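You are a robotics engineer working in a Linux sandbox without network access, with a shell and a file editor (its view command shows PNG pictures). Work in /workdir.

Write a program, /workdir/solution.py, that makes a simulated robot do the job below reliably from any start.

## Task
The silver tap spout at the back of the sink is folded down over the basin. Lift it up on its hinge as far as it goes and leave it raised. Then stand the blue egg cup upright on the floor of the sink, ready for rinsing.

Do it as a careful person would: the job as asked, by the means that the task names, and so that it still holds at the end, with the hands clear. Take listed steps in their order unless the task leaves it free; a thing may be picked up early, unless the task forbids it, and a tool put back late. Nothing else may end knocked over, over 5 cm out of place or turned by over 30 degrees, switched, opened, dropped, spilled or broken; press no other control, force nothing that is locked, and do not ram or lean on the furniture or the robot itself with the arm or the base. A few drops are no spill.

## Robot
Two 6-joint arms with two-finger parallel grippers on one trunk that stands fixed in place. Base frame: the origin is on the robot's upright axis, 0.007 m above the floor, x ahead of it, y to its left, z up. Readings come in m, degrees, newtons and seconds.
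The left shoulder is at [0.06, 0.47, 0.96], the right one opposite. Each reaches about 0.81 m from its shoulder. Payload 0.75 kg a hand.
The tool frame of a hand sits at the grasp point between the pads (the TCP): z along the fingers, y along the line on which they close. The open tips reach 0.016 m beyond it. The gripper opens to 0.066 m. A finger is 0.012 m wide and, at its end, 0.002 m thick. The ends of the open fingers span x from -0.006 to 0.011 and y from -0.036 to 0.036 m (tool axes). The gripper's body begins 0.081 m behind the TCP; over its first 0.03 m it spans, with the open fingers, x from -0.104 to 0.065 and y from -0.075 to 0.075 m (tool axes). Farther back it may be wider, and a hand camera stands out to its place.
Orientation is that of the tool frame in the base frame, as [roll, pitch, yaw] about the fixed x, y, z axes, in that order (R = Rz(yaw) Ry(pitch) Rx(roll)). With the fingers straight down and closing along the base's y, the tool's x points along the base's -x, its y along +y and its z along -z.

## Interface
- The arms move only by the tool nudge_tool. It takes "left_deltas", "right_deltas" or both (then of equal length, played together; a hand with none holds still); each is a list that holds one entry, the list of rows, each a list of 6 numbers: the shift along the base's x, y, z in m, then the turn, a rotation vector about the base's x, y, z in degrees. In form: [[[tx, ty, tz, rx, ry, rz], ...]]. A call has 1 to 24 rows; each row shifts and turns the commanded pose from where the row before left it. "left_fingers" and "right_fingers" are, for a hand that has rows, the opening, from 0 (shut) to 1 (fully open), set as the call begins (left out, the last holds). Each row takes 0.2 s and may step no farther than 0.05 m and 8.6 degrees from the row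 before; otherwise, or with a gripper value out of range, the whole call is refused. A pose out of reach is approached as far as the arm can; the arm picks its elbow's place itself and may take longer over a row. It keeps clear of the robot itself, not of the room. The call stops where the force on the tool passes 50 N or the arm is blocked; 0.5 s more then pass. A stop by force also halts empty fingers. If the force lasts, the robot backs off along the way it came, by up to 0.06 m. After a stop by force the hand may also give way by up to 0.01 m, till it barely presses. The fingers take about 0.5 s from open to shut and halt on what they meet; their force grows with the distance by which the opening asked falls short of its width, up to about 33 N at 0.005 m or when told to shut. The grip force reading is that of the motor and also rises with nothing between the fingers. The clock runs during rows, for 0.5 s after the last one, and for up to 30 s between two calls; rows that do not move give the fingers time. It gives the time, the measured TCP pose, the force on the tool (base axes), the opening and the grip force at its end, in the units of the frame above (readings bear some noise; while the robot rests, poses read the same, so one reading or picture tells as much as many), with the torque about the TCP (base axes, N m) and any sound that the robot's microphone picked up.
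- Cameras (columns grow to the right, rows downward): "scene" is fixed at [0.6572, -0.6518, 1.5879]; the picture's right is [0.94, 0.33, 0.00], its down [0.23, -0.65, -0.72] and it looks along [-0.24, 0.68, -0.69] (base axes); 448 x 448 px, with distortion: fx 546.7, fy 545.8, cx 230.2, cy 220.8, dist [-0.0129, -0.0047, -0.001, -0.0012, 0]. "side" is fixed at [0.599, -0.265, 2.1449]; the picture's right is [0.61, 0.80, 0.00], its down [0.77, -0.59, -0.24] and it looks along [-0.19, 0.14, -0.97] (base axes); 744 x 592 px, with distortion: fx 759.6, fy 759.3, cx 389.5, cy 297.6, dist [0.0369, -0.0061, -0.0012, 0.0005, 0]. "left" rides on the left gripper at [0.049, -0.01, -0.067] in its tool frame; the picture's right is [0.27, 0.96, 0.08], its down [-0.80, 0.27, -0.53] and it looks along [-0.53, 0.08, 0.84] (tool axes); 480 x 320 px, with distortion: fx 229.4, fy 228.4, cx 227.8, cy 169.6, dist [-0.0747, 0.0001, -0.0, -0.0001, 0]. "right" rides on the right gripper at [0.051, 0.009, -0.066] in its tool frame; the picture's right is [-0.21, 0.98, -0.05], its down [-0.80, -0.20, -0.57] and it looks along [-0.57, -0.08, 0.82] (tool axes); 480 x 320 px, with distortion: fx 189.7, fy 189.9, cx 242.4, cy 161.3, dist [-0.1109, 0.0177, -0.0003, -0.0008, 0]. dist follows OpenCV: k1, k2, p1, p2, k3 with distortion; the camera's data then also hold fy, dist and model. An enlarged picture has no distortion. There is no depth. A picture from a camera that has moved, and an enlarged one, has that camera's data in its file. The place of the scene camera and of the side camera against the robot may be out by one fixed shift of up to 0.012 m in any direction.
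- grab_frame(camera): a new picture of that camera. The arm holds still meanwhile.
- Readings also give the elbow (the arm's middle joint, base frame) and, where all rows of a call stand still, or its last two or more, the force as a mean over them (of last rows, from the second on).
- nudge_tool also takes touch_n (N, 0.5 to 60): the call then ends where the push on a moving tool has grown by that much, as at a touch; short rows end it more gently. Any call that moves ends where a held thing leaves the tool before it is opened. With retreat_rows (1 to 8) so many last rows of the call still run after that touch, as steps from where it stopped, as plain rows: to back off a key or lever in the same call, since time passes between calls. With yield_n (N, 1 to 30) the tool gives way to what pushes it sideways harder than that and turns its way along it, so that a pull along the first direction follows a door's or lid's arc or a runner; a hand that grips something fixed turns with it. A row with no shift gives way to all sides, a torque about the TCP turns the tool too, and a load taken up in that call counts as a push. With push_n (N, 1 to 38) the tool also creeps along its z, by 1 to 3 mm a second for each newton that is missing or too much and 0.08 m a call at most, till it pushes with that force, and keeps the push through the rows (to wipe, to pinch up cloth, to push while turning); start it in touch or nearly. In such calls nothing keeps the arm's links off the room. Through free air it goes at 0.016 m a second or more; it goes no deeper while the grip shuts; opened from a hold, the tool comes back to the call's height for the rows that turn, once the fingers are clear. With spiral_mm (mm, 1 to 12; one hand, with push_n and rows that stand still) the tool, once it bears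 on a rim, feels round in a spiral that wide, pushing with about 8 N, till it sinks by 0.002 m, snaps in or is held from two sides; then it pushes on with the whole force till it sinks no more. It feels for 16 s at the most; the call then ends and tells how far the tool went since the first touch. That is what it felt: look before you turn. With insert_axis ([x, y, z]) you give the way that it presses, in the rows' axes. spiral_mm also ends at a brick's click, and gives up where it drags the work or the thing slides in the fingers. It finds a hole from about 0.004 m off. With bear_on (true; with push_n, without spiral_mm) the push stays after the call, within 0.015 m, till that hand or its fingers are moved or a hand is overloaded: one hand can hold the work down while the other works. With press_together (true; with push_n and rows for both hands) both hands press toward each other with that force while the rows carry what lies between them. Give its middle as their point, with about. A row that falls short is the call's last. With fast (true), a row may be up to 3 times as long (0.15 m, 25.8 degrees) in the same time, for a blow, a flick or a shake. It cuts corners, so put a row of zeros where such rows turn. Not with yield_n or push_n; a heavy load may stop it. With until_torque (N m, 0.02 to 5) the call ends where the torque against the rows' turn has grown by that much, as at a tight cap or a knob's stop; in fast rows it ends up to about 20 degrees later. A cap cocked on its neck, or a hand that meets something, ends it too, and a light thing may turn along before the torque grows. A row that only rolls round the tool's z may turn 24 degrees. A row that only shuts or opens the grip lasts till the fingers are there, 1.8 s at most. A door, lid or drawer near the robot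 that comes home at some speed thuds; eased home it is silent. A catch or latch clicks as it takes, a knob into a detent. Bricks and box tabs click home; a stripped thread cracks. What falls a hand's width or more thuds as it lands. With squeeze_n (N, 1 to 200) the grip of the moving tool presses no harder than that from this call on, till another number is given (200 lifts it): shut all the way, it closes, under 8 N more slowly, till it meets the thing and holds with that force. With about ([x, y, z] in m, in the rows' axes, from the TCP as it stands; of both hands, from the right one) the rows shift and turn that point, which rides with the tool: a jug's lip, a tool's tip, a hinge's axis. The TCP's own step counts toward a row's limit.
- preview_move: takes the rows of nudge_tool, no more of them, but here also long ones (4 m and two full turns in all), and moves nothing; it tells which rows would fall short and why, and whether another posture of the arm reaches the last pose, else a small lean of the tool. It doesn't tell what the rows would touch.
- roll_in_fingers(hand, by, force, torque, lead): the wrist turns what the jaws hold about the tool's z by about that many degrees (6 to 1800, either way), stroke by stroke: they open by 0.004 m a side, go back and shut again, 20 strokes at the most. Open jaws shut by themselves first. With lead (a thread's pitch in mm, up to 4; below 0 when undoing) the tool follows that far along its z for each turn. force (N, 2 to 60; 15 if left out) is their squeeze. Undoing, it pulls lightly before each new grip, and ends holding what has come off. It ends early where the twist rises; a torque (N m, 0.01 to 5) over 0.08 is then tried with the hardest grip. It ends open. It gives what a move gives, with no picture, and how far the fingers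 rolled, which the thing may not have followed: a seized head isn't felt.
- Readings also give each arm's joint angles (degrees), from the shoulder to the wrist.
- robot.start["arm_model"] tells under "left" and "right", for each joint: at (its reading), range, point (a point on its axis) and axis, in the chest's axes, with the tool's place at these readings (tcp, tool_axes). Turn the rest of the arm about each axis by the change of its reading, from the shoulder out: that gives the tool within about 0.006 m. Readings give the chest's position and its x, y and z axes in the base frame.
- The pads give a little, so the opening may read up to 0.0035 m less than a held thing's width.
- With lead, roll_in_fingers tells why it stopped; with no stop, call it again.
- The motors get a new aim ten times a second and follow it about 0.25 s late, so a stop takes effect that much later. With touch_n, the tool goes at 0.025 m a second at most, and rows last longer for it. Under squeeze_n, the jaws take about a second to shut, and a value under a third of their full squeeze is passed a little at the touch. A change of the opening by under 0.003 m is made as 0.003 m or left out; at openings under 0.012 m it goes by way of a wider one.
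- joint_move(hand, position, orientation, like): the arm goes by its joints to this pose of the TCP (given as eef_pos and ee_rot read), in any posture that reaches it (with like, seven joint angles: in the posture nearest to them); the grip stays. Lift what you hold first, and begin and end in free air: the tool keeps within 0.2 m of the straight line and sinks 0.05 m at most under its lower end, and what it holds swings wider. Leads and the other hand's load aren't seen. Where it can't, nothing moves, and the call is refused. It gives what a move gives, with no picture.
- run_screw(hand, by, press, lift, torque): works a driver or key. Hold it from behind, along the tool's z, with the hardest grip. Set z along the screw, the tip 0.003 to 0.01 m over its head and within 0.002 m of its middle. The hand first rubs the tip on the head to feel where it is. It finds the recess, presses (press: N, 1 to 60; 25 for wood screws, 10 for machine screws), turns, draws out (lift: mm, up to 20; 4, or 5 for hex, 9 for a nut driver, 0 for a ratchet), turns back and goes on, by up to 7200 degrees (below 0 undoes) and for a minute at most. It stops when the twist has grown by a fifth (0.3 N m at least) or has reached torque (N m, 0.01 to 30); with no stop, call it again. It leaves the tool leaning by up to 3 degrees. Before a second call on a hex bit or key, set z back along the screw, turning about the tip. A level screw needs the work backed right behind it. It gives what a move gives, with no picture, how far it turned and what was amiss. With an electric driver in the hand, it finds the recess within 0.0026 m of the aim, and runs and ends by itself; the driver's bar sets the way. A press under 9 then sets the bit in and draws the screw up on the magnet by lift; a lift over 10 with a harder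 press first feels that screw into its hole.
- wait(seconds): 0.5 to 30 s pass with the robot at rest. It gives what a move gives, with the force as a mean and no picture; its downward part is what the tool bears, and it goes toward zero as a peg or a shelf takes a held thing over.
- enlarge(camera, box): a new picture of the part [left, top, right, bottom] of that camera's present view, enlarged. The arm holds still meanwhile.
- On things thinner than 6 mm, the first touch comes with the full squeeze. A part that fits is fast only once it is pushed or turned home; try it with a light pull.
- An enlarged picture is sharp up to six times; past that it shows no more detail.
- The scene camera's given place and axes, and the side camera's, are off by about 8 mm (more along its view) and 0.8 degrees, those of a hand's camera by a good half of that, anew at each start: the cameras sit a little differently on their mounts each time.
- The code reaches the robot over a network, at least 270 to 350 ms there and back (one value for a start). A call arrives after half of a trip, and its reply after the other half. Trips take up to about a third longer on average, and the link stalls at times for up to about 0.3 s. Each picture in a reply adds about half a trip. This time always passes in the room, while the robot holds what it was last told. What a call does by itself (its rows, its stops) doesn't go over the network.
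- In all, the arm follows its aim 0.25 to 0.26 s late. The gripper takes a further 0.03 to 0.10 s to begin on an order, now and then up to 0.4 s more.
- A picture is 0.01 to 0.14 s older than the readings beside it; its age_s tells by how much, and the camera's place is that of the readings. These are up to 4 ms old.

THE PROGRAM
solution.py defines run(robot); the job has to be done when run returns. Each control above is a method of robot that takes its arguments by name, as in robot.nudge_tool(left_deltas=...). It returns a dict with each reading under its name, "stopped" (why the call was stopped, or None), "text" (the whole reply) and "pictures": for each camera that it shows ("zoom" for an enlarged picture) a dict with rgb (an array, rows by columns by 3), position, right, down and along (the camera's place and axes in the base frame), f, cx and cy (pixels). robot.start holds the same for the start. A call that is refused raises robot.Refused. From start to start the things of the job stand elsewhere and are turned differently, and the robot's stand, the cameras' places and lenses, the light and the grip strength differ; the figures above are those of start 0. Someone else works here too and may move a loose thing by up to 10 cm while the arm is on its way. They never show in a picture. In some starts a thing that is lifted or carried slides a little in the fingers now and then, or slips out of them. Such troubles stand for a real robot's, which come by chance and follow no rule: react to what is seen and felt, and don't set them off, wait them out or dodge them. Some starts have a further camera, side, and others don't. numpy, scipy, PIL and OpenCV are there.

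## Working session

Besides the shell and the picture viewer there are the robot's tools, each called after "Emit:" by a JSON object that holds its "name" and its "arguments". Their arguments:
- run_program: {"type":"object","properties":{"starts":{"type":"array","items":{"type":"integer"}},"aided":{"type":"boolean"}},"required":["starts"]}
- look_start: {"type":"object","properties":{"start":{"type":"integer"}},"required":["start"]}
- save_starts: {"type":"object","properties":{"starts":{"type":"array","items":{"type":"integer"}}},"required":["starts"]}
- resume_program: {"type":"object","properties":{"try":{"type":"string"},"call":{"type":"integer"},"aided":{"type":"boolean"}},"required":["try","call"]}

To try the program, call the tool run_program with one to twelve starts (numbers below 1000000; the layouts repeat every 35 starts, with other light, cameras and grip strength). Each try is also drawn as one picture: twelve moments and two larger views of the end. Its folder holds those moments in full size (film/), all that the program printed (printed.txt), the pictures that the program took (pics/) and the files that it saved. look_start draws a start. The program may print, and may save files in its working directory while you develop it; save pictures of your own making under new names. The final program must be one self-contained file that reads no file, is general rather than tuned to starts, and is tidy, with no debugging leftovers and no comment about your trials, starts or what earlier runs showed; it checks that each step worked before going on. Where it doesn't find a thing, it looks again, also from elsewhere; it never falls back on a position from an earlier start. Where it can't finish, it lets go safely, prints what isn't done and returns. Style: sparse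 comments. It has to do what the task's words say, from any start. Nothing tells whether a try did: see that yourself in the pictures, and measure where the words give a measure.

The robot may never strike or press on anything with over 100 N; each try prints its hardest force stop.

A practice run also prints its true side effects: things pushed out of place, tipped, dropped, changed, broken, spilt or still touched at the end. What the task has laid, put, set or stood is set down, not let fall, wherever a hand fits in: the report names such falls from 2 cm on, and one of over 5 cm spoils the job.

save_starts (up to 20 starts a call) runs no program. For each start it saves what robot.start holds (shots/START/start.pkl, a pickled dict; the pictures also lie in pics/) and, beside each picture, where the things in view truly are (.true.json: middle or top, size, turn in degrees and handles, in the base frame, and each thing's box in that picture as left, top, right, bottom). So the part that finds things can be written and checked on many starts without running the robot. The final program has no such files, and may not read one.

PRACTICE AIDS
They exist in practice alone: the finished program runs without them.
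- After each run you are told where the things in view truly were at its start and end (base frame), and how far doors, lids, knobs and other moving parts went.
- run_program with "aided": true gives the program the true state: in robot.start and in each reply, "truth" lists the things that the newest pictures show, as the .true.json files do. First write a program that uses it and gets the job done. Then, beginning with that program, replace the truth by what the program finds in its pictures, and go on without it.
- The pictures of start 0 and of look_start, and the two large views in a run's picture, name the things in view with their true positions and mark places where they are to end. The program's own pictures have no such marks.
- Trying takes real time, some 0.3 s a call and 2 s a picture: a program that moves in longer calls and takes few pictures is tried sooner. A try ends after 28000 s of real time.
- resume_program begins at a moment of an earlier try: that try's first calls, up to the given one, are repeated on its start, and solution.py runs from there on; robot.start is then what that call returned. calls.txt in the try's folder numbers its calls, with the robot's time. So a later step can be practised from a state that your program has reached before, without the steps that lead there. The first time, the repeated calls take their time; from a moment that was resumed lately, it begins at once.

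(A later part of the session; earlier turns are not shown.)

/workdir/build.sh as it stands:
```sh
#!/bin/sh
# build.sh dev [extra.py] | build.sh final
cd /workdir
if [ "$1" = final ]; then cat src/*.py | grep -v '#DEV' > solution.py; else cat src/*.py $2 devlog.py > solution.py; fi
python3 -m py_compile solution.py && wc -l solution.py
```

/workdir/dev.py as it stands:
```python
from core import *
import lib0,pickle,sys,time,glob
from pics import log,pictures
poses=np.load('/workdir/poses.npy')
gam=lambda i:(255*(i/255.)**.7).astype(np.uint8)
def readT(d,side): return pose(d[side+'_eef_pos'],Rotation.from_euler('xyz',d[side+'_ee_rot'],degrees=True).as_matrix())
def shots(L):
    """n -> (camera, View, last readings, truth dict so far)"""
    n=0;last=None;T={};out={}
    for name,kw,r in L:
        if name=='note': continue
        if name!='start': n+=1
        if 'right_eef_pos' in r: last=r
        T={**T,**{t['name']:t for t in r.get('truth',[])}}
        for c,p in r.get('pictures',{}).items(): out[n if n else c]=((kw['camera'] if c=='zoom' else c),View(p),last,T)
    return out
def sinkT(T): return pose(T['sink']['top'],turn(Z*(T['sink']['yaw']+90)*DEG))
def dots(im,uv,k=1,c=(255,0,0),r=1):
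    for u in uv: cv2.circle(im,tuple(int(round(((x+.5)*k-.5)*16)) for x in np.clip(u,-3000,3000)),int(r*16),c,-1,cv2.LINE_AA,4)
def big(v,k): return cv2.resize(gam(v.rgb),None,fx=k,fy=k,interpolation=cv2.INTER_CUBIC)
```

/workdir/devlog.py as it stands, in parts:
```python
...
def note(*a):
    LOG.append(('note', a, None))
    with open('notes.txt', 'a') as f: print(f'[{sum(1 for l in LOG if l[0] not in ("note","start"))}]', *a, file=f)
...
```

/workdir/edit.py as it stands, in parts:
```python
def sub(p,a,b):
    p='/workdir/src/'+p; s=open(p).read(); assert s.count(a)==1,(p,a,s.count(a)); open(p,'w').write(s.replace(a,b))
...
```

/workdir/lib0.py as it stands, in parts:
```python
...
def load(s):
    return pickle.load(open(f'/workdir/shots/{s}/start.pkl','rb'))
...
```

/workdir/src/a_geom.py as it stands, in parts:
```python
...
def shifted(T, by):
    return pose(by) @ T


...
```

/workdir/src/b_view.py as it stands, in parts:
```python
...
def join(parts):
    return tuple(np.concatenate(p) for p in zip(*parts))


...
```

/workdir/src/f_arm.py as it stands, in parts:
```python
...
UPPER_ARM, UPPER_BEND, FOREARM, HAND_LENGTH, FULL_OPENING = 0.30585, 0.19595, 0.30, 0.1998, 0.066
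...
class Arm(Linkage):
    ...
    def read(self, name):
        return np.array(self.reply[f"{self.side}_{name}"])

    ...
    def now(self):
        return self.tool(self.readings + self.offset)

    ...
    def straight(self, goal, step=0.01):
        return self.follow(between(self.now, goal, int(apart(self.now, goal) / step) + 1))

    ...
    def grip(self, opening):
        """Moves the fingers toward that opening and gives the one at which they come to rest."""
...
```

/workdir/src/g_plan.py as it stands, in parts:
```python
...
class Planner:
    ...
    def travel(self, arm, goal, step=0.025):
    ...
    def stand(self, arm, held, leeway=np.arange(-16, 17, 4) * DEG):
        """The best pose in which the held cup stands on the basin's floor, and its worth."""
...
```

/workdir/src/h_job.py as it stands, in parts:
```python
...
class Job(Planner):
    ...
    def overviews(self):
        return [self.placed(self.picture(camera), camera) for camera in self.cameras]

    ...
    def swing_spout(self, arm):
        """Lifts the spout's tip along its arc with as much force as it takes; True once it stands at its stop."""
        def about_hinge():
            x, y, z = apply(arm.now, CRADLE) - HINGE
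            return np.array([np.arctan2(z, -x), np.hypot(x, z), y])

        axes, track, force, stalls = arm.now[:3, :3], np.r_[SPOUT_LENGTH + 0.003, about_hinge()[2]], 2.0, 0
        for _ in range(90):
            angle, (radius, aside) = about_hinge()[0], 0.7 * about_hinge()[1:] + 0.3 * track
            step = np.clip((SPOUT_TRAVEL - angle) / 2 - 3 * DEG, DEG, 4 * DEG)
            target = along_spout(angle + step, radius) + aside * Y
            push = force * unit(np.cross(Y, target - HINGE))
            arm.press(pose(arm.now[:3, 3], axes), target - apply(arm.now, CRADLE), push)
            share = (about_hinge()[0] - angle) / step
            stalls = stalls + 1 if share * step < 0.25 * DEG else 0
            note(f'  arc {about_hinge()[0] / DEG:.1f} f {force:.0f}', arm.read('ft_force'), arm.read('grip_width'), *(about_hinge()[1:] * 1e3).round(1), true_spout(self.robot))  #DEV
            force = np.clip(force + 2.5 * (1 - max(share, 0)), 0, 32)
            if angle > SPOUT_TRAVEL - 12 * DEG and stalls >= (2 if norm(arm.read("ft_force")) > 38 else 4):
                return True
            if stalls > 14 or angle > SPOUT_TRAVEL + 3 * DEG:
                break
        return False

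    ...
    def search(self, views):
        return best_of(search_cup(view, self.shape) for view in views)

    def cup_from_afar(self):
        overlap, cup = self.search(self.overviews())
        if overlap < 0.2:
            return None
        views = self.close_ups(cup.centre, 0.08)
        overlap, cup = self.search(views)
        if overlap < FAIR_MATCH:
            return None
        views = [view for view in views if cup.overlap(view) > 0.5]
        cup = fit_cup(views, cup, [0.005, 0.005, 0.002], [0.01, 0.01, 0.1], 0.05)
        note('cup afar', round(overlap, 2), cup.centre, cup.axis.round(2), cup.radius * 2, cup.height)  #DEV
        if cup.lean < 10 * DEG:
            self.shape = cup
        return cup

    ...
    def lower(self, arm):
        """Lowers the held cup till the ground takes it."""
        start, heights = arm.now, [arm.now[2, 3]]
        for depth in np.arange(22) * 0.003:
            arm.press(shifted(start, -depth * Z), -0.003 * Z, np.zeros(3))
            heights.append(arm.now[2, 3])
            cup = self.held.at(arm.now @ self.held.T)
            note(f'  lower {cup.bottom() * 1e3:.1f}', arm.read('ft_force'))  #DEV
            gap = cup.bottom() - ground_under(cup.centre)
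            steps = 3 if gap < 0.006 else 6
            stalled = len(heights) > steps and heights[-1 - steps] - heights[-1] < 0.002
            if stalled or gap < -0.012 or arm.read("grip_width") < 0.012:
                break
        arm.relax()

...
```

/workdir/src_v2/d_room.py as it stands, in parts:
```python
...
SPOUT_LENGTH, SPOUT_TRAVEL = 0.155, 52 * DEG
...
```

```bash
cd /workdir && cat > t.py <<'E'
import glob,re,numpy as np
for d in sorted(glob.glob('runs/01[67]_*')):
    N=open(d+'/notes.txt').read()
    L=re.findall(r'lower (\S+) \[(.*?)\]',N)
    print(d[5:], ' '.join(f'{float(g):.0f}:{float(f.split()[2]):.0f}' for g,f in L))
E
python3 t.py
```

```text
016_start14 7:5 4:4 3:7 2:8 2:11
016_start22 10:4 8:4 6:5 3:7 2:7 2:7 2:10
016_start25 8:4 6:4 3:5 3:8 3:10 2:11
016_start26 
016_start27 9:4 7:4 3:7 3:7 3:10 3:10
016_start28 9:5 6:6 3:6 3:7 2:10 2:11
016_start29 6:4 3:5 2:6 2:7 2:8
016_start7 7:5 3:5 3:8 3:8 2:9
017_start26 6:4 4:6 3:6 2:10 2:13 -0:12 -1:14 -5:13 -7:13 -9:14 -12:16
017_start30 9:4 6:4 5:4 4:7 3:8 3:9
017_start31 6:6 5:6 3:6 1:9 1:8 0:9 -0:11
017_start32 8:5 4:6 4:7 4:8 4:11
017_start33 8:5 5:6 2:5 1:7 1:9 1:8
017_start34 11:4 6:4 4:5 1:5 1:7 1:10 1:12
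017_start40 10:5 6:6 5:5 2:7 2:8 2:9 2:11
017_start41 6:8 5:7 -0:7 -0:9 -0:10 -0:8
017_start42 10:5 6:5 4:6 4:8 5:9
017_start43 9:4 6:4 4:4 2:5 1:5 1:7 0:9
```

```bash
cd /workdir && cat edit.py far.py && python3 - <<'E'
from edit import *
sub('h_job.py','''        start, heights = arm.now, [arm.now[2, 3]]
''','''        start, heights, unloaded = arm.now, [arm.now[2, 3]], arm.read("ft_force")[2]
''')
sub('h_job.py','''            if stalled or gap < -0.012 or arm.read("grip_width") < 0.012:
''','''            borne = gap < 0.006 and arm.read("ft_force")[2] > unloaded + 8
            if stalled or borne or gap < -0.012 or arm.read("grip_width") < 0.012:
''')
E
python3 - <<'E'
import glob,pickle,numpy as np
for d in sorted(glob.glob('/workdir/runs/017_*')):
    L=pickle.load(open(d+'/log.pkl','rb'))
    last=None
    for i,(n,kw,r) in enumerate(L):
        if n=='note' and str(kw[0]).startswith('  lower'):
            prev=[x for x in L[:i] if x[0] not in('note','start')]
            print(d[-8:],[ (x[0][:4],x[2]['right_ft_force'][2]) for x in prev[-3:] if 'right_ft_force' in x[2]]);break
E
```

```text
def sub(p,a,b):
    p='/workdir/src/'+p; s=open(p).read(); assert s.count(a)==1,(p,a,s.count(a)); open(p,'w').write(s.replace(a,b))
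def block(p,start,end,new):
    """replace from start up to (not including) end"""
    p='/workdir/src/'+p; s=open(p).read(); assert s.count(start)==1,(start,s.count(start)); i=s.index(start); j=s.index(end,i+1) if end else len(s)
    open(p,'w').write(s[:i]+new+s[j:])
from dev import *
import os
def cams():
    if os.path.exists('cams.pkl'): return pickle.load(open('cams.pkl','rb'))
    C={(s,c):find_sink(View(lib0.load(s)['pictures'][c]))[1].T for s in range(40) for c in('scene','side')}
    pickle.dump(C,open('cams.pkl','wb'));return C
if __name__=='__main__':
  C=cams()
  for c in('scene','side'):
    R=[]
    for s in range(40):
        v=View(lib0.load(s)['pictures'][c]).at(C[s,c]);T=lib0.truth(s)
        o,cup=search_cup(v,Cup(pose()))
        if 'egg cup' not in T: continue
        e=norm((cup.centre-apply(inv(sinkT(T)),T['egg cup']['centre']))[:2]) if cup else 9
        R.append((s,o,e,len(blue_blobs(v))))
    R=np.array(R);print(c,np.percentile(R[:,1],[0,10,50]).round(2),'blobs',R[:,3].mean().round(1),R[:,3].max(),'bad',R[R[:,2]>.02].round(2).tolist())
_start26 [('nudg', 4.6), ('nudg', 4.2)]
_start30 [('nudg', 5.1), ('nudg', 4.1)]
_start31 [('nudg', 5.9), ('nudg', 6.1)]
_start32 [('nudg', 5.4), ('nudg', 4.8)]
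_start33 [('nudg', 3.8), ('nudg', 5.2)]
_start34 [('nudg', 4.4), ('nudg', 4.0)]
_start40 [('nudg', 5.2), ('nudg', 4.8)]
_start41 [('nudg', 7.1), ('nudg', 7.5)]
_start42 [('nudg', 5.4), ('nudg', 5.4)]
_start43 [('nudg', 4.9), ('nudg', 3.7)]
```

```bash
cd /workdir && python3 - <<'E'
from edit import *
sub('h_job.py','''        overlap, cup = self.search(self.overviews())
        if overlap < 0.2:
            return None
''','''        cup = self.search(self.overviews())[1]
        if cup is None:
            return None
''')
E
cat > exp5.py <<'E'


_full_run = run
def run(robot):
    robot.start["pictures"].pop("side", None)
    _full_run(robot)
E
./build.sh dev exp5.py
```

```text
1239 solution.py
```

Emit:
{"name": "run_program", "arguments": {"starts": [10,22,44,45,46,47,48,49]}}

```text
start 10: the program ran to its end; ended at 157 s after 81 calls; force stops 0; side effects: none; picture: runs/018_start10/film.png
truly, at the start (base frame, m): tap spout middle [0.66, -0.134, 0.888], turned to 52.0 degrees (shut 0.0, open 52.0); egg cup middle [0.373, 0.122, 0.894], turned 58.0 degrees; sink top [0.536, -0.105, 0.748], turned -89.0 degrees; right igniter button middle [0.44, 0.285, 0.861], slid to -0.0 (shut 0.0, open 0.003); right hob knob middle [0.421, 0.32, 0.861], turned to 0.0 degrees (shut 0.0, open 150.0); hand shower middle [0.695, 0.032, 0.915], turned -89.0 degrees
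truly, at the end (base frame, m): tap spout middle [0.695, -0.133, 0.962], turned to 0.0 degrees (shut 0.0, open 52.0); egg cup middle [0.537, -0.038, 0.778], turned 49.0 degrees; sink top [0.536, -0.105, 0.748], turned -89.0 degrees; left hob knob middle [0.416, 0.495, 0.861], turned to 0.0 degrees (shut 0.0, open 150.0); left igniter button middle [0.433, 0.531, 0.861], slid to -0.0 (shut 0.0, open 0.003); right hob knob middle [0.421, 0.32, 0.861], turned to 0.0 degrees (shut 0.0, open 150.0); right igniter button middle [0.44, 0.285, 0.861], slid to -0.0 (shut 0.0, open 0.003); wire clip middle [0.518, 0.473, 0.857], turned -89.0 degrees; pan support middle [0.569, 0.412, 0.886], turned -89.0 degrees
truly, parts that move: tap spout turns from 0 (shut) to 52 (open) degrees: 52 at the start, -0 to 52 on the way, 0 at the end; right igniter button slides from 0 (shut) to 3 (open) mm: -0 at the start, -0 to -0 on the way, -0 at the end; right hob knob turns from 0 (shut) to 150 (open) degrees: 0 at the start, 0 to 0 on the way, 0 at the end; left hob knob turns from 0 (shut) to 150 (open) degrees: 0 at the start, 0 to 0 on the way, 0 at the end; left igniter button slides from 0 (shut) to 3 (open) mm: -0 at the start, -0 to -0 on the way, -0 at the end; cutlery drawer slides from 0 (shut) to 310 (open) mm: 0 at the start, 0 to 0 on the way, 0 at the end; shower valve knob turns from 0 (shut) to 90 (open) degrees: 0 at the start, 0 to 0 on the way, 0 at the end; tap knob turns from 0 (shut) to 90 (open) degrees: -0 at the start, -0 to -0 on the way, -0 at the end
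Done: the spout is raised and the egg cup stands in the sink.

start 22: the program ran to its end; ended at 157 s after 86 calls; force stops 1, the hardest at 50 N; side effects: none; picture: runs/018_start22/film.png
truly, at the start (base frame, m): tap spout middle [0.673, -0.114, 0.888], turned to 52.0 degrees (shut 0.0, open 52.0); egg cup middle [0.376, 0.16, 0.894], turned -87.0 degrees; sink top [0.548, -0.087, 0.748], turned -88.0 degrees; right igniter button middle [0.446, 0.302, 0.861], slid to -0.0 (shut 0.0, open 0.003); right hob knob middle [0.427, 0.336, 0.861], turned to 0.0 degrees (shut 0.0, open 150.0); sink plug middle [0.559, -0.092, 0.757], turned -113.0 degrees; plug chain middle [0.632, -0.135, 0.772]; cutlery drawer middle [0.495, -0.101, 0.667], slid to 0.0 (shut 0.0, open 0.31); hand shower middle [0.706, 0.052, 0.916], turned -88.0 degrees
truly, at the end (base frame, m): tap spout middle [0.708, -0.112, 0.962], turned to 0.0 degrees (shut 0.0, open 52.0); egg cup middle [0.555, -0.017, 0.778], turned -89.0 degrees; sink top [0.548, -0.087, 0.748], turned -88.0 degrees; left hob knob middle [0.42, 0.511, 0.861], turned to 0.0 degrees (shut 0.0, open 150.0); left igniter button middle [0.436, 0.548, 0.861], slid to -0.0 (shut 0.0, open 0.003); right hob knob middle [0.427, 0.336, 0.861], turned to 0.0 degrees (shut 0.0, open 150.0); right igniter button middle [0.446, 0.302, 0.861], slid to -0.0 (shut 0.0, open 0.003); wire clip middle [0.522, 0.491, 0.858], turned -88.0 degrees; pan support middle [0.574, 0.43, 0.886], turned -88.0 degrees
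truly, parts that move: tap spout turns from 0 (shut) to 52 (open) degrees: 52 at the start, -0 to 52 on the way, 0 at the end; right igniter button slides from 0 (shut) to 3 (open) mm: -0 at the start, -0 to -0 on the way, -0 at the end; right hob knob turns from 0 (shut) to 150 (open) degrees: 0 at the start, 0 to 0 on the way, 0 at the end; cutlery drawer slides from 0 (shut) to 310 (open) mm: 0 at the start, 0 to 0 on the way, 0 at the end; left hob knob turns from 0 (shut) to 150 (open) degrees: 0 at the start, 0 to 0 on the way, 0 at the end; left igniter button slides from 0 (shut) to 3 (open) mm: -0 at the start, -0 to -0 on the way, -0 at the end; shower valve knob turns from 0 (shut) to 90 (open) degrees: 0 at the start, 0 to 0 on the way, 0 at the end; tap knob turns from 0 (shut) to 90 (open) degrees: -0 at the start, -0 to -0 on the way, -0 at the end
Done: the spout is raised and the egg cup stands in the sink.

start 44: the program ran to its end; ended at 135 s after 74 calls; force stops 0; side effects: none; picture: runs/018_start44/film.png
truly, at the start (base frame, m): tap spout middle [0.668, -0.118, 0.891], turned to 52.0 degrees (shut 0.0, open 52.0); egg cup middle [0.353, 0.11, 0.897], turned 0.0 degrees; sink top [0.543, -0.094, 0.751], turned -86.0 degrees; right igniter button middle [0.433, 0.292, 0.864], slid to -0.0 (shut 0.0, open 0.003); right hob knob middle [0.412, 0.327, 0.864], turned to 0.0 degrees (shut 0.0, open 150.0); sink plug middle [0.555, -0.099, 0.76], turned -111.0 degrees; hand shower middle [0.698, 0.049, 0.919], turned -86.0 degrees; plug chain middle [0.624, -0.147, 0.775]
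truly, at the end (base frame, m): tap spout middle [0.703, -0.116, 0.965], turned to 0.0 degrees (shut 0.0, open 52.0); egg cup middle [0.545, -0.031, 0.781], turned 1.0 degrees; sink top [0.543, -0.094, 0.751], turned -86.0 degrees; left hob knob middle [0.401, 0.501, 0.864], turned to 0.0 degrees (shut 0.0, open 150.0); left igniter button middle [0.417, 0.538, 0.864], slid to -0.0 (shut 0.0, open 0.003); right hob knob middle [0.412, 0.327, 0.864], turned to 0.0 degrees (shut 0.0, open 150.0); right igniter button middle [0.433, 0.292, 0.864], slid to -0.0 (shut 0.0, open 0.003); wire clip middle [0.504, 0.483, 0.861], turned -86.0 degrees; pan support middle [0.557, 0.423, 0.889], turned -86.0 degrees
truly, parts that move: tap spout turns from 0 (shut) to 52 (open) degrees: 52 at the start, -0 to 52 on the way, 0 at the end; right igniter button slides from 0 (shut) to 3 (open) mm: -0 at the start, -0 to -0 on the way, -0 at the end; right hob knob turns from 0 (shut) to 150 (open) degrees: 0 at the start, 0 to 0 on the way, 0 at the end; left hob knob turns from 0 (shut) to 150 (open) degrees: 0 at the start, 0 to 0 on the way, 0 at the end; left igniter button slides from 0 (shut) to 3 (open) mm: -0 at the start, -0 to -0 on the way, -0 at the end; cutlery drawer slides from 0 (shut) to 310 (open) mm: 0 at the start, 0 to 0 on the way, 0 at the end; tap knob turns from 0 (shut) to 90 (open) degrees: -0 at the start, -0 to -0 on the way, -0 at the end; shower valve knob turns from 0 (shut) to 90 (open) degrees: 0 at the start, 0 to 0 on the way, 0 at the end
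Done: the spout is raised and the egg cup stands in the sink.

start 45: the program ran to its end; ended at 142 s after 79 calls; force stops 0; side effects: none; picture: runs/018_start45/film.png
truly, at the start (base frame, m): tap spout middle [0.66, -0.134, 0.888], turned to 52.0 degrees (shut 0.0, open 52.0); egg cup middle [0.373, 0.122, 0.894], turned 58.0 degrees; sink top [0.536, -0.105, 0.748], turned -89.0 degrees; right igniter button middle [0.44, 0.285, 0.861], slid to -0.0 (shut 0.0, open 0.003); right hob knob middle [0.421, 0.32, 0.861], turned to 0.0 degrees (shut 0.0, open 150.0); sink plug middle [0.547, -0.11, 0.756], turned -114.0 degrees; plug chain middle [0.615, -0.161, 0.772]
truly, at the end (base frame, m): tap spout middle [0.695, -0.133, 0.962], turned to 0.0 degrees (shut 0.0, open 52.0); egg cup middle [0.558, -0.038, 0.778], turned 45.0 degrees; sink top [0.536, -0.105, 0.748], turned -89.0 degrees; left hob knob middle [0.416, 0.495, 0.861], turned to 0.0 degrees (shut 0.0, open 150.0); left igniter button middle [0.433, 0.531, 0.861], slid to -0.0 (shut 0.0, open 0.003); right hob knob middle [0.421, 0.32, 0.861], turned to 0.0 degrees (shut 0.0, open 150.0); right igniter button middle [0.44, 0.285, 0.861], slid to -0.0 (shut 0.0, open 0.003); wire clip middle [0.518, 0.473, 0.857], turned -89.0 degrees; pan support middle [0.569, 0.412, 0.886], turned -89.0 degrees
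truly, parts that move: tap spout turns from 0 (shut) to 52 (open) degrees: 52 at the start, -0 to 52 on the way, 0 at the end; right igniter button slides from 0 (shut) to 3 (open) mm: -0 at the start, -0 to -0 on the way, -0 at the end; right hob knob turns from 0 (shut) to 150 (open) degrees: 0 at the start, 0 to 0 on the way, 0 at the end; left hob knob turns from 0 (shut) to 150 (open) degrees: 0 at the start, 0 to 0 on the way, 0 at the end; left igniter button slides from 0 (shut) to 3 (open) mm: -0 at the start, -0 to -0 on the way, -0 at the end; cutlery drawer slides from 0 (shut) to 310 (open) mm: 0 at the start, 0 to 0 on the way, 0 at the end; shower valve knob turns from 0 (shut) to 90 (open) degrees: 0 at the start, 0 to 0 on the way, 0 at the end; tap knob turns from 0 (shut) to 90 (open) degrees: -0 at the start, -0 to -0 on the way, -0 at the end
Done: the spout is raised and the egg cup stands in the sink.

start 46: the program ran to its end; ended at 137 s after 73 calls; force stops 0; side effects: none; picture: runs/018_start46/film.png
truly, at the start (base frame, m): tap spout middle [0.679, -0.134, 0.893], turned to 52.0 degrees (shut 0.0, open 52.0); egg cup middle [0.401, 0.124, 0.898], turned 61.0 degrees; sink top [0.555, -0.105, 0.753], turned -89.0 degrees; right igniter button middle [0.462, 0.287, 0.866], slid to -0.0 (shut 0.0, open 0.003); right hob knob middle [0.443, 0.322, 0.866], turned to 0.0 degrees (shut 0.0, open 150.0); sink plug middle [0.566, -0.109, 0.762], turned -114.0 degrees; plug chain middle [0.633, -0.161, 0.777]; hand shower middle [0.715, 0.032, 0.921], turned -89.0 degrees
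truly, at the end (base frame, m): tap spout middle [0.714, -0.133, 0.968], turned to 0.0 degrees (shut 0.0, open 52.0); egg cup middle [0.559, -0.022, 0.782], turned 61.0 degrees; sink top [0.555, -0.105, 0.753], turned -89.0 degrees; left hob knob middle [0.44, 0.497, 0.866], turned to 0.0 degrees (shut 0.0, open 150.0); left igniter button middle [0.457, 0.533, 0.866], slid to -0.0 (shut 0.0, open 0.003); right hob knob middle [0.443, 0.322, 0.866], turned to 0.0 degrees (shut 0.0, open 150.0); right igniter button middle [0.462, 0.287, 0.866], slid to -0.0 (shut 0.0, open 0.003)
truly, parts that move: tap spout turns from 0 (shut) to 52 (open) degrees: 52 at the start, -0 to 52 on the way, 0 at the end; right igniter button slides from 0 (shut) to 3 (open) mm: -0 at the start, -0 to -0 on the way, -0 at the end; right hob knob turns from 0 (shut) to 150 (open) degrees: 0 at the start, 0 to 0 on the way, 0 at the end; left hob knob turns from 0 (shut) to 150 (open) degrees: 0 at the start, 0 to 0 on the way, 0 at the end; left igniter button slides from 0 (shut) to 3 (open) mm: -0 at the start, -0 to -0 on the way, -0 at the end; cutlery drawer slides from 0 (shut) to 310 (open) mm: 0 at the start, 0 to 0 on the way, 0 at the end; shower valve knob turns from 0 (shut) to 90 (open) degrees: 0 at the start, 0 to 0 on the way, 0 at the end; tap knob turns from 0 (shut) to 90 (open) degrees: -0 at the start, -0 to -0 on the way, -0 at the end
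Done: the spout is raised and the egg cup stands in the sink.

start 47: the program ran to its end; ended at 130 s after 73 calls; force stops 0; side effects: none; picture: runs/018_start47/film.png
truly, at the start (base frame, m): tap spout middle [0.655, -0.133, 0.902], turned to 52.0 degrees (shut 0.0, open 52.0); egg cup middle [0.373, 0.103, 0.908], turned 91.0 degrees; sink top [0.529, -0.113, 0.762], turned -85.0 degrees; right igniter button middle [0.407, 0.271, 0.875], slid to -0.0 (shut 0.0, open 0.003); right hob knob middle [0.386, 0.304, 0.875], turned to 0.0 degrees (shut 0.0, open 150.0); sink plug middle [0.541, -0.117, 0.77], turned -110.0 degrees; hand shower middle [0.679, 0.035, 0.929], turned -85.0 degrees; plug chain middle [0.616, -0.156, 0.786]; cutlery drawer middle [0.477, -0.129, 0.681], slid to -0.0 (shut 0.0, open 0.31); pan support middle [0.528, 0.405, 0.9], turned -85.0 degrees
truly, at the end (base frame, m): tap spout middle [0.69, -0.129, 0.976], turned to 0.0 degrees (shut 0.0, open 52.0); egg cup middle [0.549, -0.049, 0.792], turned 63.0 degrees; sink top [0.529, -0.113, 0.762], turned -85.0 degrees; left hob knob middle [0.37, 0.479, 0.875], turned to 0.0 degrees (shut 0.0, open 150.0); left igniter button middle [0.385, 0.516, 0.875], slid to -0.0 (shut 0.0, open 0.003); right hob knob middle [0.386, 0.304, 0.875], turned to 0.0 degrees (shut 0.0, open 150.0); wire clip middle [0.473, 0.463, 0.871], turned -85.0 degrees; right igniter button middle [0.407, 0.271, 0.875], slid to -0.0 (shut 0.0, open 0.003); pan support middle [0.528, 0.405, 0.9], turned -85.0 degrees
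truly, parts that move: tap spout turns from 0 (shut) to 52 (open) degrees: 52 at the start, -0 to 52 on the way, 0 at the end; right igniter button slides from 0 (shut) to 3 (open) mm: -0 at the start, -0 to -0 on the way, -0 at the end; right hob knob turns from 0 (shut) to 150 (open) degrees: 0 at the start, 0 to 0 on the way, 0 at the end; cutlery drawer slides from 0 (shut) to 310 (open) mm: -0 at the start, -0 to -0 on the way, -0 at the end; left hob knob turns from 0 (shut) to 150 (open) degrees: 0 at the start, 0 to 0 on the way, 0 at the end; left igniter button slides from 0 (shut) to 3 (open) mm: -0 at the start, -0 to -0 on the way, -0 at the end; tap knob turns from 0 (shut) to 90 (open) degrees: -0 at the start, -0 to -0 on the way, -0 at the end; shower valve knob turns from 0 (shut) to 90 (open) degrees: 0 at the start, 0 to 0 on the way, 0 at the end
Done: the spout is raised and the egg cup stands in the sink.

start 48: the program ran to its end; ended at 141 s after 76 calls; force stops 0; side effects: none; picture: runs/018_start48/film.png
truly, at the start (base frame, m): tap spout middle [0.651, -0.143, 0.903], turned to 52.0 degrees (shut 0.0, open 52.0); egg cup middle [0.369, 0.133, 0.911], turned 128.0 degrees; sink top [0.528, -0.114, 0.763], turned -89.0 degrees; right igniter button middle [0.435, 0.278, 0.876], slid to -0.0 (shut 0.0, open 0.003); right hob knob middle [0.416, 0.313, 0.876], turned to 0.0 degrees (shut 0.0, open 150.0); hand shower middle [0.688, 0.022, 0.931], turned -89.0 degrees; sink plug middle [0.539, -0.119, 0.772], turned -114.0 degrees
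truly, at the end (base frame, m): tap spout middle [0.687, -0.143, 0.977], turned to 0.0 degrees (shut 0.0, open 52.0); egg cup middle [0.551, -0.046, 0.795], turned 126.0 degrees; sink top [0.528, -0.114, 0.763], turned -89.0 degrees; left hob knob middle [0.413, 0.488, 0.876], turned to 0.0 degrees (shut 0.0, open 150.0); left igniter button middle [0.431, 0.523, 0.876], slid to -0.0 (shut 0.0, open 0.003); right hob knob middle [0.416, 0.313, 0.876], turned to 0.0 degrees (shut 0.0, open 150.0); right igniter button middle [0.435, 0.278, 0.876], slid to -0.0 (shut 0.0, open 0.003); wire clip middle [0.515, 0.465, 0.873], turned -89.0 degrees; pan support middle [0.566, 0.403, 0.901], turned -89.0 degrees
truly, parts that move: tap spout turns from 0 (shut) to 52 (open) degrees: 52 at the start, 0 to 52 on the way, 0 at the end; right igniter button slides from 0 (shut) to 3 (open) mm: -0 at the start, -0 to -0 on the way, -0 at the end; right hob knob turns from 0 (shut) to 150 (open) degrees: 0 at the start, 0 to 0 on the way, 0 at the end; left hob knob turns from 0 (shut) to 150 (open) degrees: 0 at the start, 0 to 0 on the way, 0 at the end; left igniter button slides from 0 (shut) to 3 (open) mm: -0 at the start, -0 to -0 on the way, -0 at the end; cutlery drawer slides from 0 (shut) to 310 (open) mm: 0 at the start, 0 to 0 on the way, 0 at the end; shower valve knob turns from 0 (shut) to 90 (open) degrees: 0 at the start, 0 to 0 on the way, 0 at the end; tap knob turns from 0 (shut) to 90 (open) degrees: -0 at the start, -0 to -0 on the way, -0 at the end
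Done: the spout is raised and the egg cup stands in the sink.

start 49: the program ran to its end; ended at 134 s after 75 calls; force stops 0; side effects: none; picture: runs/018_start49/film.png
truly, at the start (base frame, m): tap spout middle [0.598, -0.35, 0.885], turned to 52.0 degrees (shut 0.0, open 52.0); egg cup middle [0.354, -0.056, 0.891], turned 91.0 degrees; sink top [0.479, -0.307, 0.745], turned -95.0 degrees; left igniter button middle [0.454, 0.338, 0.858], slid to -0.0 (shut 0.0, open 0.003); left hob knob middle [0.432, 0.304, 0.858], turned to 0.0 degrees (shut 0.0, open 150.0); draining board middle [0.603, 0.581, 0.866], turned -95.0 degrees; wire clip middle [0.531, 0.27, 0.854], turned -95.0 degrees; pan support middle [0.574, 0.203, 0.883], turned -95.0 degrees; right hob knob middle [0.416, 0.13, 0.858], turned to 0.0 degrees (shut 0.0, open 150.0); right igniter button middle [0.43, 0.093, 0.858], slid to -0.0 (shut 0.0, open 0.003)
truly, at the end (base frame, m): tap spout middle [0.633, -0.353, 0.959], turned to 0.0 degrees (shut 0.0, open 52.0); egg cup middle [0.49, -0.247, 0.775], turned 125.0 degrees; sink top [0.479, -0.307, 0.745], turned -95.0 degrees; left hob knob middle [0.432, 0.304, 0.858], turned to 0.0 degrees (shut 0.0, open 150.0); left igniter button middle [0.454, 0.338, 0.858], slid to -0.0 (shut 0.0, open 0.003)
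truly, parts that move: tap spout turns from 0 (shut) to 52 (open) degrees: 52 at the start, -0 to 52 on the way, 0 at the end; left igniter button slides from 0 (shut) to 3 (open) mm: -0 at the start, -0 to -0 on the way, -0 at the end; left hob knob turns from 0 (shut) to 150 (open) degrees: 0 at the start, 0 to 0 on the way, 0 at the end; right hob knob turns from 0 (shut) to 150 (open) degrees: 0 at the start, 0 to 0 on the way, 0 at the end; right igniter button slides from 0 (shut) to 3 (open) mm: -0 at the start, -0 to -0 on the way, -0 at the end; cutlery drawer slides from 0 (shut) to 310 (open) mm: 0 at the start, 0 to 0 on the way, 0 at the end; tap knob turns from 0 (shut) to 90 (open) degrees: -0 at the start, -0 to -0 on the way, -0 at the end; shower valve knob turns from 0 (shut) to 90 (open) degrees: 0 at the start, 0 to 0 on the way, 0 at the end
Done: the spout is raised and the egg cup stands in the sink.
```

```bash
cd /workdir && python3 sum.py 018; grep -h 'spout views\|spout seen' runs/018_start{10,44,46}/notes.txt | cut -c1-200; grep ' arc \|ODD' runs/018_start22/notes.txt | cut -c1-110
```

```text
10 | ok | seen -1,52,52 | arc 21 f3 end 49 | grasp 1.07,0.84 | near 0.88 | held 49°92 50°98 50°97 | low 4.5 | leftx1
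22 | ok | seen 0,51,51 | arc 29 f32 end 48 | grasp 0.82 | near 0.91 | held 51°96 51°97 51°97 | low 0.4 | blockedx16 | forcex1 | leftx1
44 | ok | seen -2,52,52 | arc 18 f2 end 47 | grasp 1.09 | near 0.87 | held 40°91 40°97 40°96 | low -0.1
45 | ok | seen -2,52,52 | arc 22 f6 end 48 | grasp 1.08 | near 0.85 | held 40°91 40°96 41°95 | low 2.3 | leftx1
46 | ok | seen -1,53,53 | arc 18 f3 end 48 | grasp 1.03 | near 0.89 | held 46°96 45°96 46°96 | low 1.1
47 | ok | seen -2,51,51 | arc 20 f4 end 48 | grasp 1.11 | near 0.86 | held 40°95 40°96 40°96 | low 5.3 | leftx1
48 | ok | seen 0,53,53 | arc 17 f3 end 47 | grasp 1.12 | near 0.89 | held 46°91 45°96 45°96 | low -0.5
49 | ok | seen 1,52,52 | arc 20 f3 end 48 | grasp 1.04 | near 0.84 | held 25°96 19°95 19°94 | low 0.7
[13]   spout views [(-1, 0.36, 0.47)] -1 0.04
[13] spout seen -1.0 1
[45]   spout views [(52, 0.51, 0.47)] 52 0.155
[45] spout seen 52.0 1
[81]   spout views [(52, 0.51, 0.47)] 52 0.153
[81] spout seen 52.0 1
[12]   spout views [(-2, 0.39, 0.54)] -2 0.045
[12] spout seen -2.0 1
[41]   spout views [(52, 0.49, 0.54)] 52 0.177
[41] spout seen 52.0 1
[74]   spout views [(52, 0.49, 0.54)] 52 0.177
[74] spout seen 52.0 1
[13]   spout views [(-1, 0.44, 0.74)] -1 0.168
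[13] spout seen -1.0 1
[42]   spout views [(53, 0.51, 0.74)] 53 0.198
[42] spout seen 53.0 1
[73]   spout views [(53, 0.51, 0.74)] 53 0.199
[73] spout seen 53.0 1
[17]   arc -0.5 f 2 [10.6  7.9 -8.9] 0.0119 155.0 2.6 
[18]   arc 0.2 f 1 [ 12.1  12.4 -13.9] 0.0122 156.0 2.3 
[19]   arc 0.4 f 3 [ 16.4  18.7 -11.8] 0.0122 156.6 2.5 
[20]   arc 0.5 f 5 [ 14.1  15.5 -15.4] 0.0122 156.7 2.4 
[21]   arc 0.6 f 8 [  9.6  11.2 -16.9] 0.0125 156.7 2.3 
[22]   arc 0.8 f 10 [ 11.5  13.7 -20.5] 0.0125 156.8 2.4 
[23]   arc 1.0 f 13 [ 11.1  12.9 -23.8] 0.0128 157.0 2.2 
[24]   arc 1.2 f 15 [  2.7   8.2 -31.6] 0.0128 156.8 2.3 
[25] ODD {'stopped': 'stopped in row 2 (right hand): the held thing left the tool; the commanded pose is now t
[25]   arc 1.0 f 17 [-2.4 -2.2  0.1] 0.0119 157.3 2.6 
[26] ODD {'stopped': 'stopped in row 4 (right hand): the arm was blocked (hand on something outside); the comm
[26]   arc 1.8 f 20 [-2.6 -3.3 -0.1] 0.0122 158.4 3.1 
[27] ODD {'stopped': 'stopped in row 4 (right hand): the arm was blocked (hand on something outside); the comm
[27]   arc 2.9 f 22 [-1.1 -0.9 -0.6] 0.0128 157.9 3.2 
[28] ODD {'stopped': 'stopped in row 4 (right hand): the arm was blocked (hand on something outside); the comm
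[28]   arc 3.3 f 24 [ 2.1  1.7 -0.4] 0.013 157.8 3.1 
[29] ODD {'stopped': 'stopped in row 4 (right hand): the arm was blocked (hand on something outside); the comm
[29]   arc 3.7 f 26 [-1.   0.  -1.1] 0.0128 157.1 3.2 
[30] ODD {'stopped': 'stopped in row 4 (right hand): the arm was blocked (hand on something outside); the comm
[30]   arc 7.0 f 28 [ 5.6  4.4 -0.7] 0.011 153.2 2.7 
[31] ODD {'stopped': 'stopped in row 4 (right hand): the arm was blocked (hand on something outside); the comm
[31]   arc 6.9 f 29 [-0.5 -1.3 -0.4] 0.0113 152.0 2.5 
[32] ODD {'stopped': 'stopped in row 4 (right hand): the arm was blocked (hand on something outside); the comm
[32]   arc 8.1 f 31 [ 2.2  1.9 -0.9] 0.0113 151.2 3.0 
[33] ODD {'stopped': 'stopped in row 4 (right hand): the arm was blocked (hand on something outside); the comm
[33]   arc 10.3 f 32 [ 6.9  6.2 -3.8] 0.011 148.4 3.0 
[34] ODD {'stopped': 'stopped in row 4 (right hand): the arm was blocked (hand on something outside); the comm
[34]   arc 12.3 f 32 [ 4.2  3.5 -0.3] 0.011 146.6 2.8 
[35] ODD {'stopped': 'stopped in row 4 (right hand): the arm was blocked (hand on something outside); the comm
[35]   arc 15.3 f 32 [4.2 1.6 0. ] 0.0107 144.1 2.6 
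[36] ODD {'stopped': 'stopped in row 4 (right hand): the arm was blocked (hand on something outside); the comm
[36]   arc 17.5 f 32 [ 8.   6.1 -1.5] 0.0107 142.8 2.5 
[37] ODD {'stopped': 'stopped in row 4 (right hand): the arm was blocked (hand on something outside); the comm
[37]   arc 21.3 f 32 [ 8.8  5.3 -0.1] 0.0107 140.9 2.2 
[38] ODD {'stopped': 'stopped in row 4 (right hand): the arm was blocked (hand on something outside); the comm
[38]   arc 27.5 f 32 [ 7.4  5.5 -0.9] 0.0107 140.5 2.5 
[39] ODD {'stopped': 'stopped in row 4 (right hand): the arm was blocked (hand on something outside); the comm
[39]   arc 34.3 f 31 [ 9.8  8.7 -0.4] 0.0107 139.8 1.2 
[40] ODD {'stopped': 'stopped in row 4 (right hand): the arm was blocked (hand on something outside); the comm
[40]   arc 43.7 f 29 [ 0.3 -0.6 -0.2] 0.0107 144.1 0.4 
[41] ODD {'stopped': 'stopped in row 4 (right hand): the arm was blocked (hand on something outside); the comm
[41]   arc 45.5 f 25 [-6.2 -3.8 -1.5] 0.0107 144.7 -0.3 
[42]   arc 48.0 f 24 [-11.8   2.7 -30.3] 0.0113 147.0 -0.6 
[43]   arc 48.1 f 20 [-31.1 -12.5 -29.5] 0.0116 146.9 -0.4 
[44] ODD {'stopped': 'stopped in row 2 (right hand): the force on the tool passed its limit at 50 N (the readi
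[44]   arc 47.9 f 23 [-6.2 -5.  -0.6] 0.011 146.7 0.2 
[45]   arc 48.0 f 25 [-34.1 -13.7 -33.1] 0.011 146.8 -0.4 
```

View /workdir/runs/018_start49/film.png

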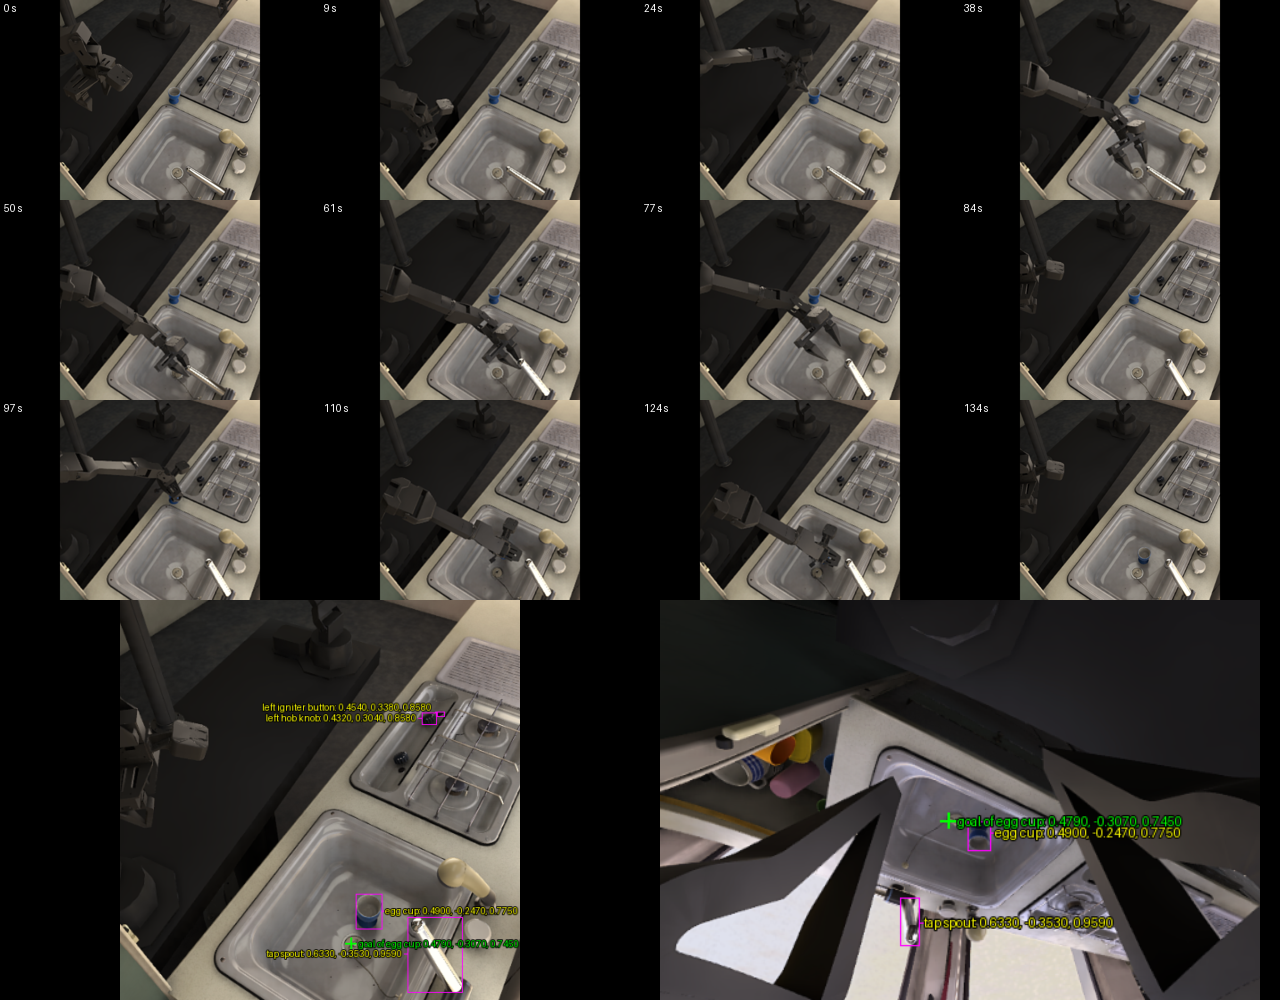

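```bash
cd /workdir && python3 - <<'E'
from edit import *
sub('h_job.py','''        axes, track, force, stalls = arm.now[:3, :3], np.r_[SPOUT_LENGTH + 0.003, about_hinge()[2]], 2.0, 0
''','''        axes, track = arm.now[:3, :3], np.r_[SPOUT_LENGTH + 0.003, about_hinge()[2]]
        force, most, stalls = 2.0, 32.0, 0
''')
sub('h_job.py','''            force = np.clip(force + 2.5 * (1 - max(share, 0)), 0, 32)
''','''            if stalls and force >= most:
                most = min(most + 2.5, 42)
            force = np.clip(force + 2.5 * (1 - max(share, 0)), 0, most)
''')
sub('h_job.py','if stalls > 14 or','if stalls > 18 or')
E
cat > exp6.py <<'E'


_set_down = Job.set_down
def set_down(self, arm):
    if getattr(self, 'dropped', False):
        return _set_down(self, arm)
    self.dropped = True
    mode = int(abs(self.robot.start['right_ft_force'][0]) * 10) % 3
    note('DROP mode', mode)
    if mode:
        self.travel(arm, shifted(self.stand(arm, self.held)[1], (0.05, 0.11)[mode - 1] * Z), 0.02)
    else:
        arm.straight(shifted(arm.now, 0.02 * Z))
    arm.grip(FULL_OPENING)
    arm.grip(0)
    return _set_down(self, arm)
Job.set_down = set_down
E
./build.sh dev exp6.py
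```

```text
1253 solution.py
```

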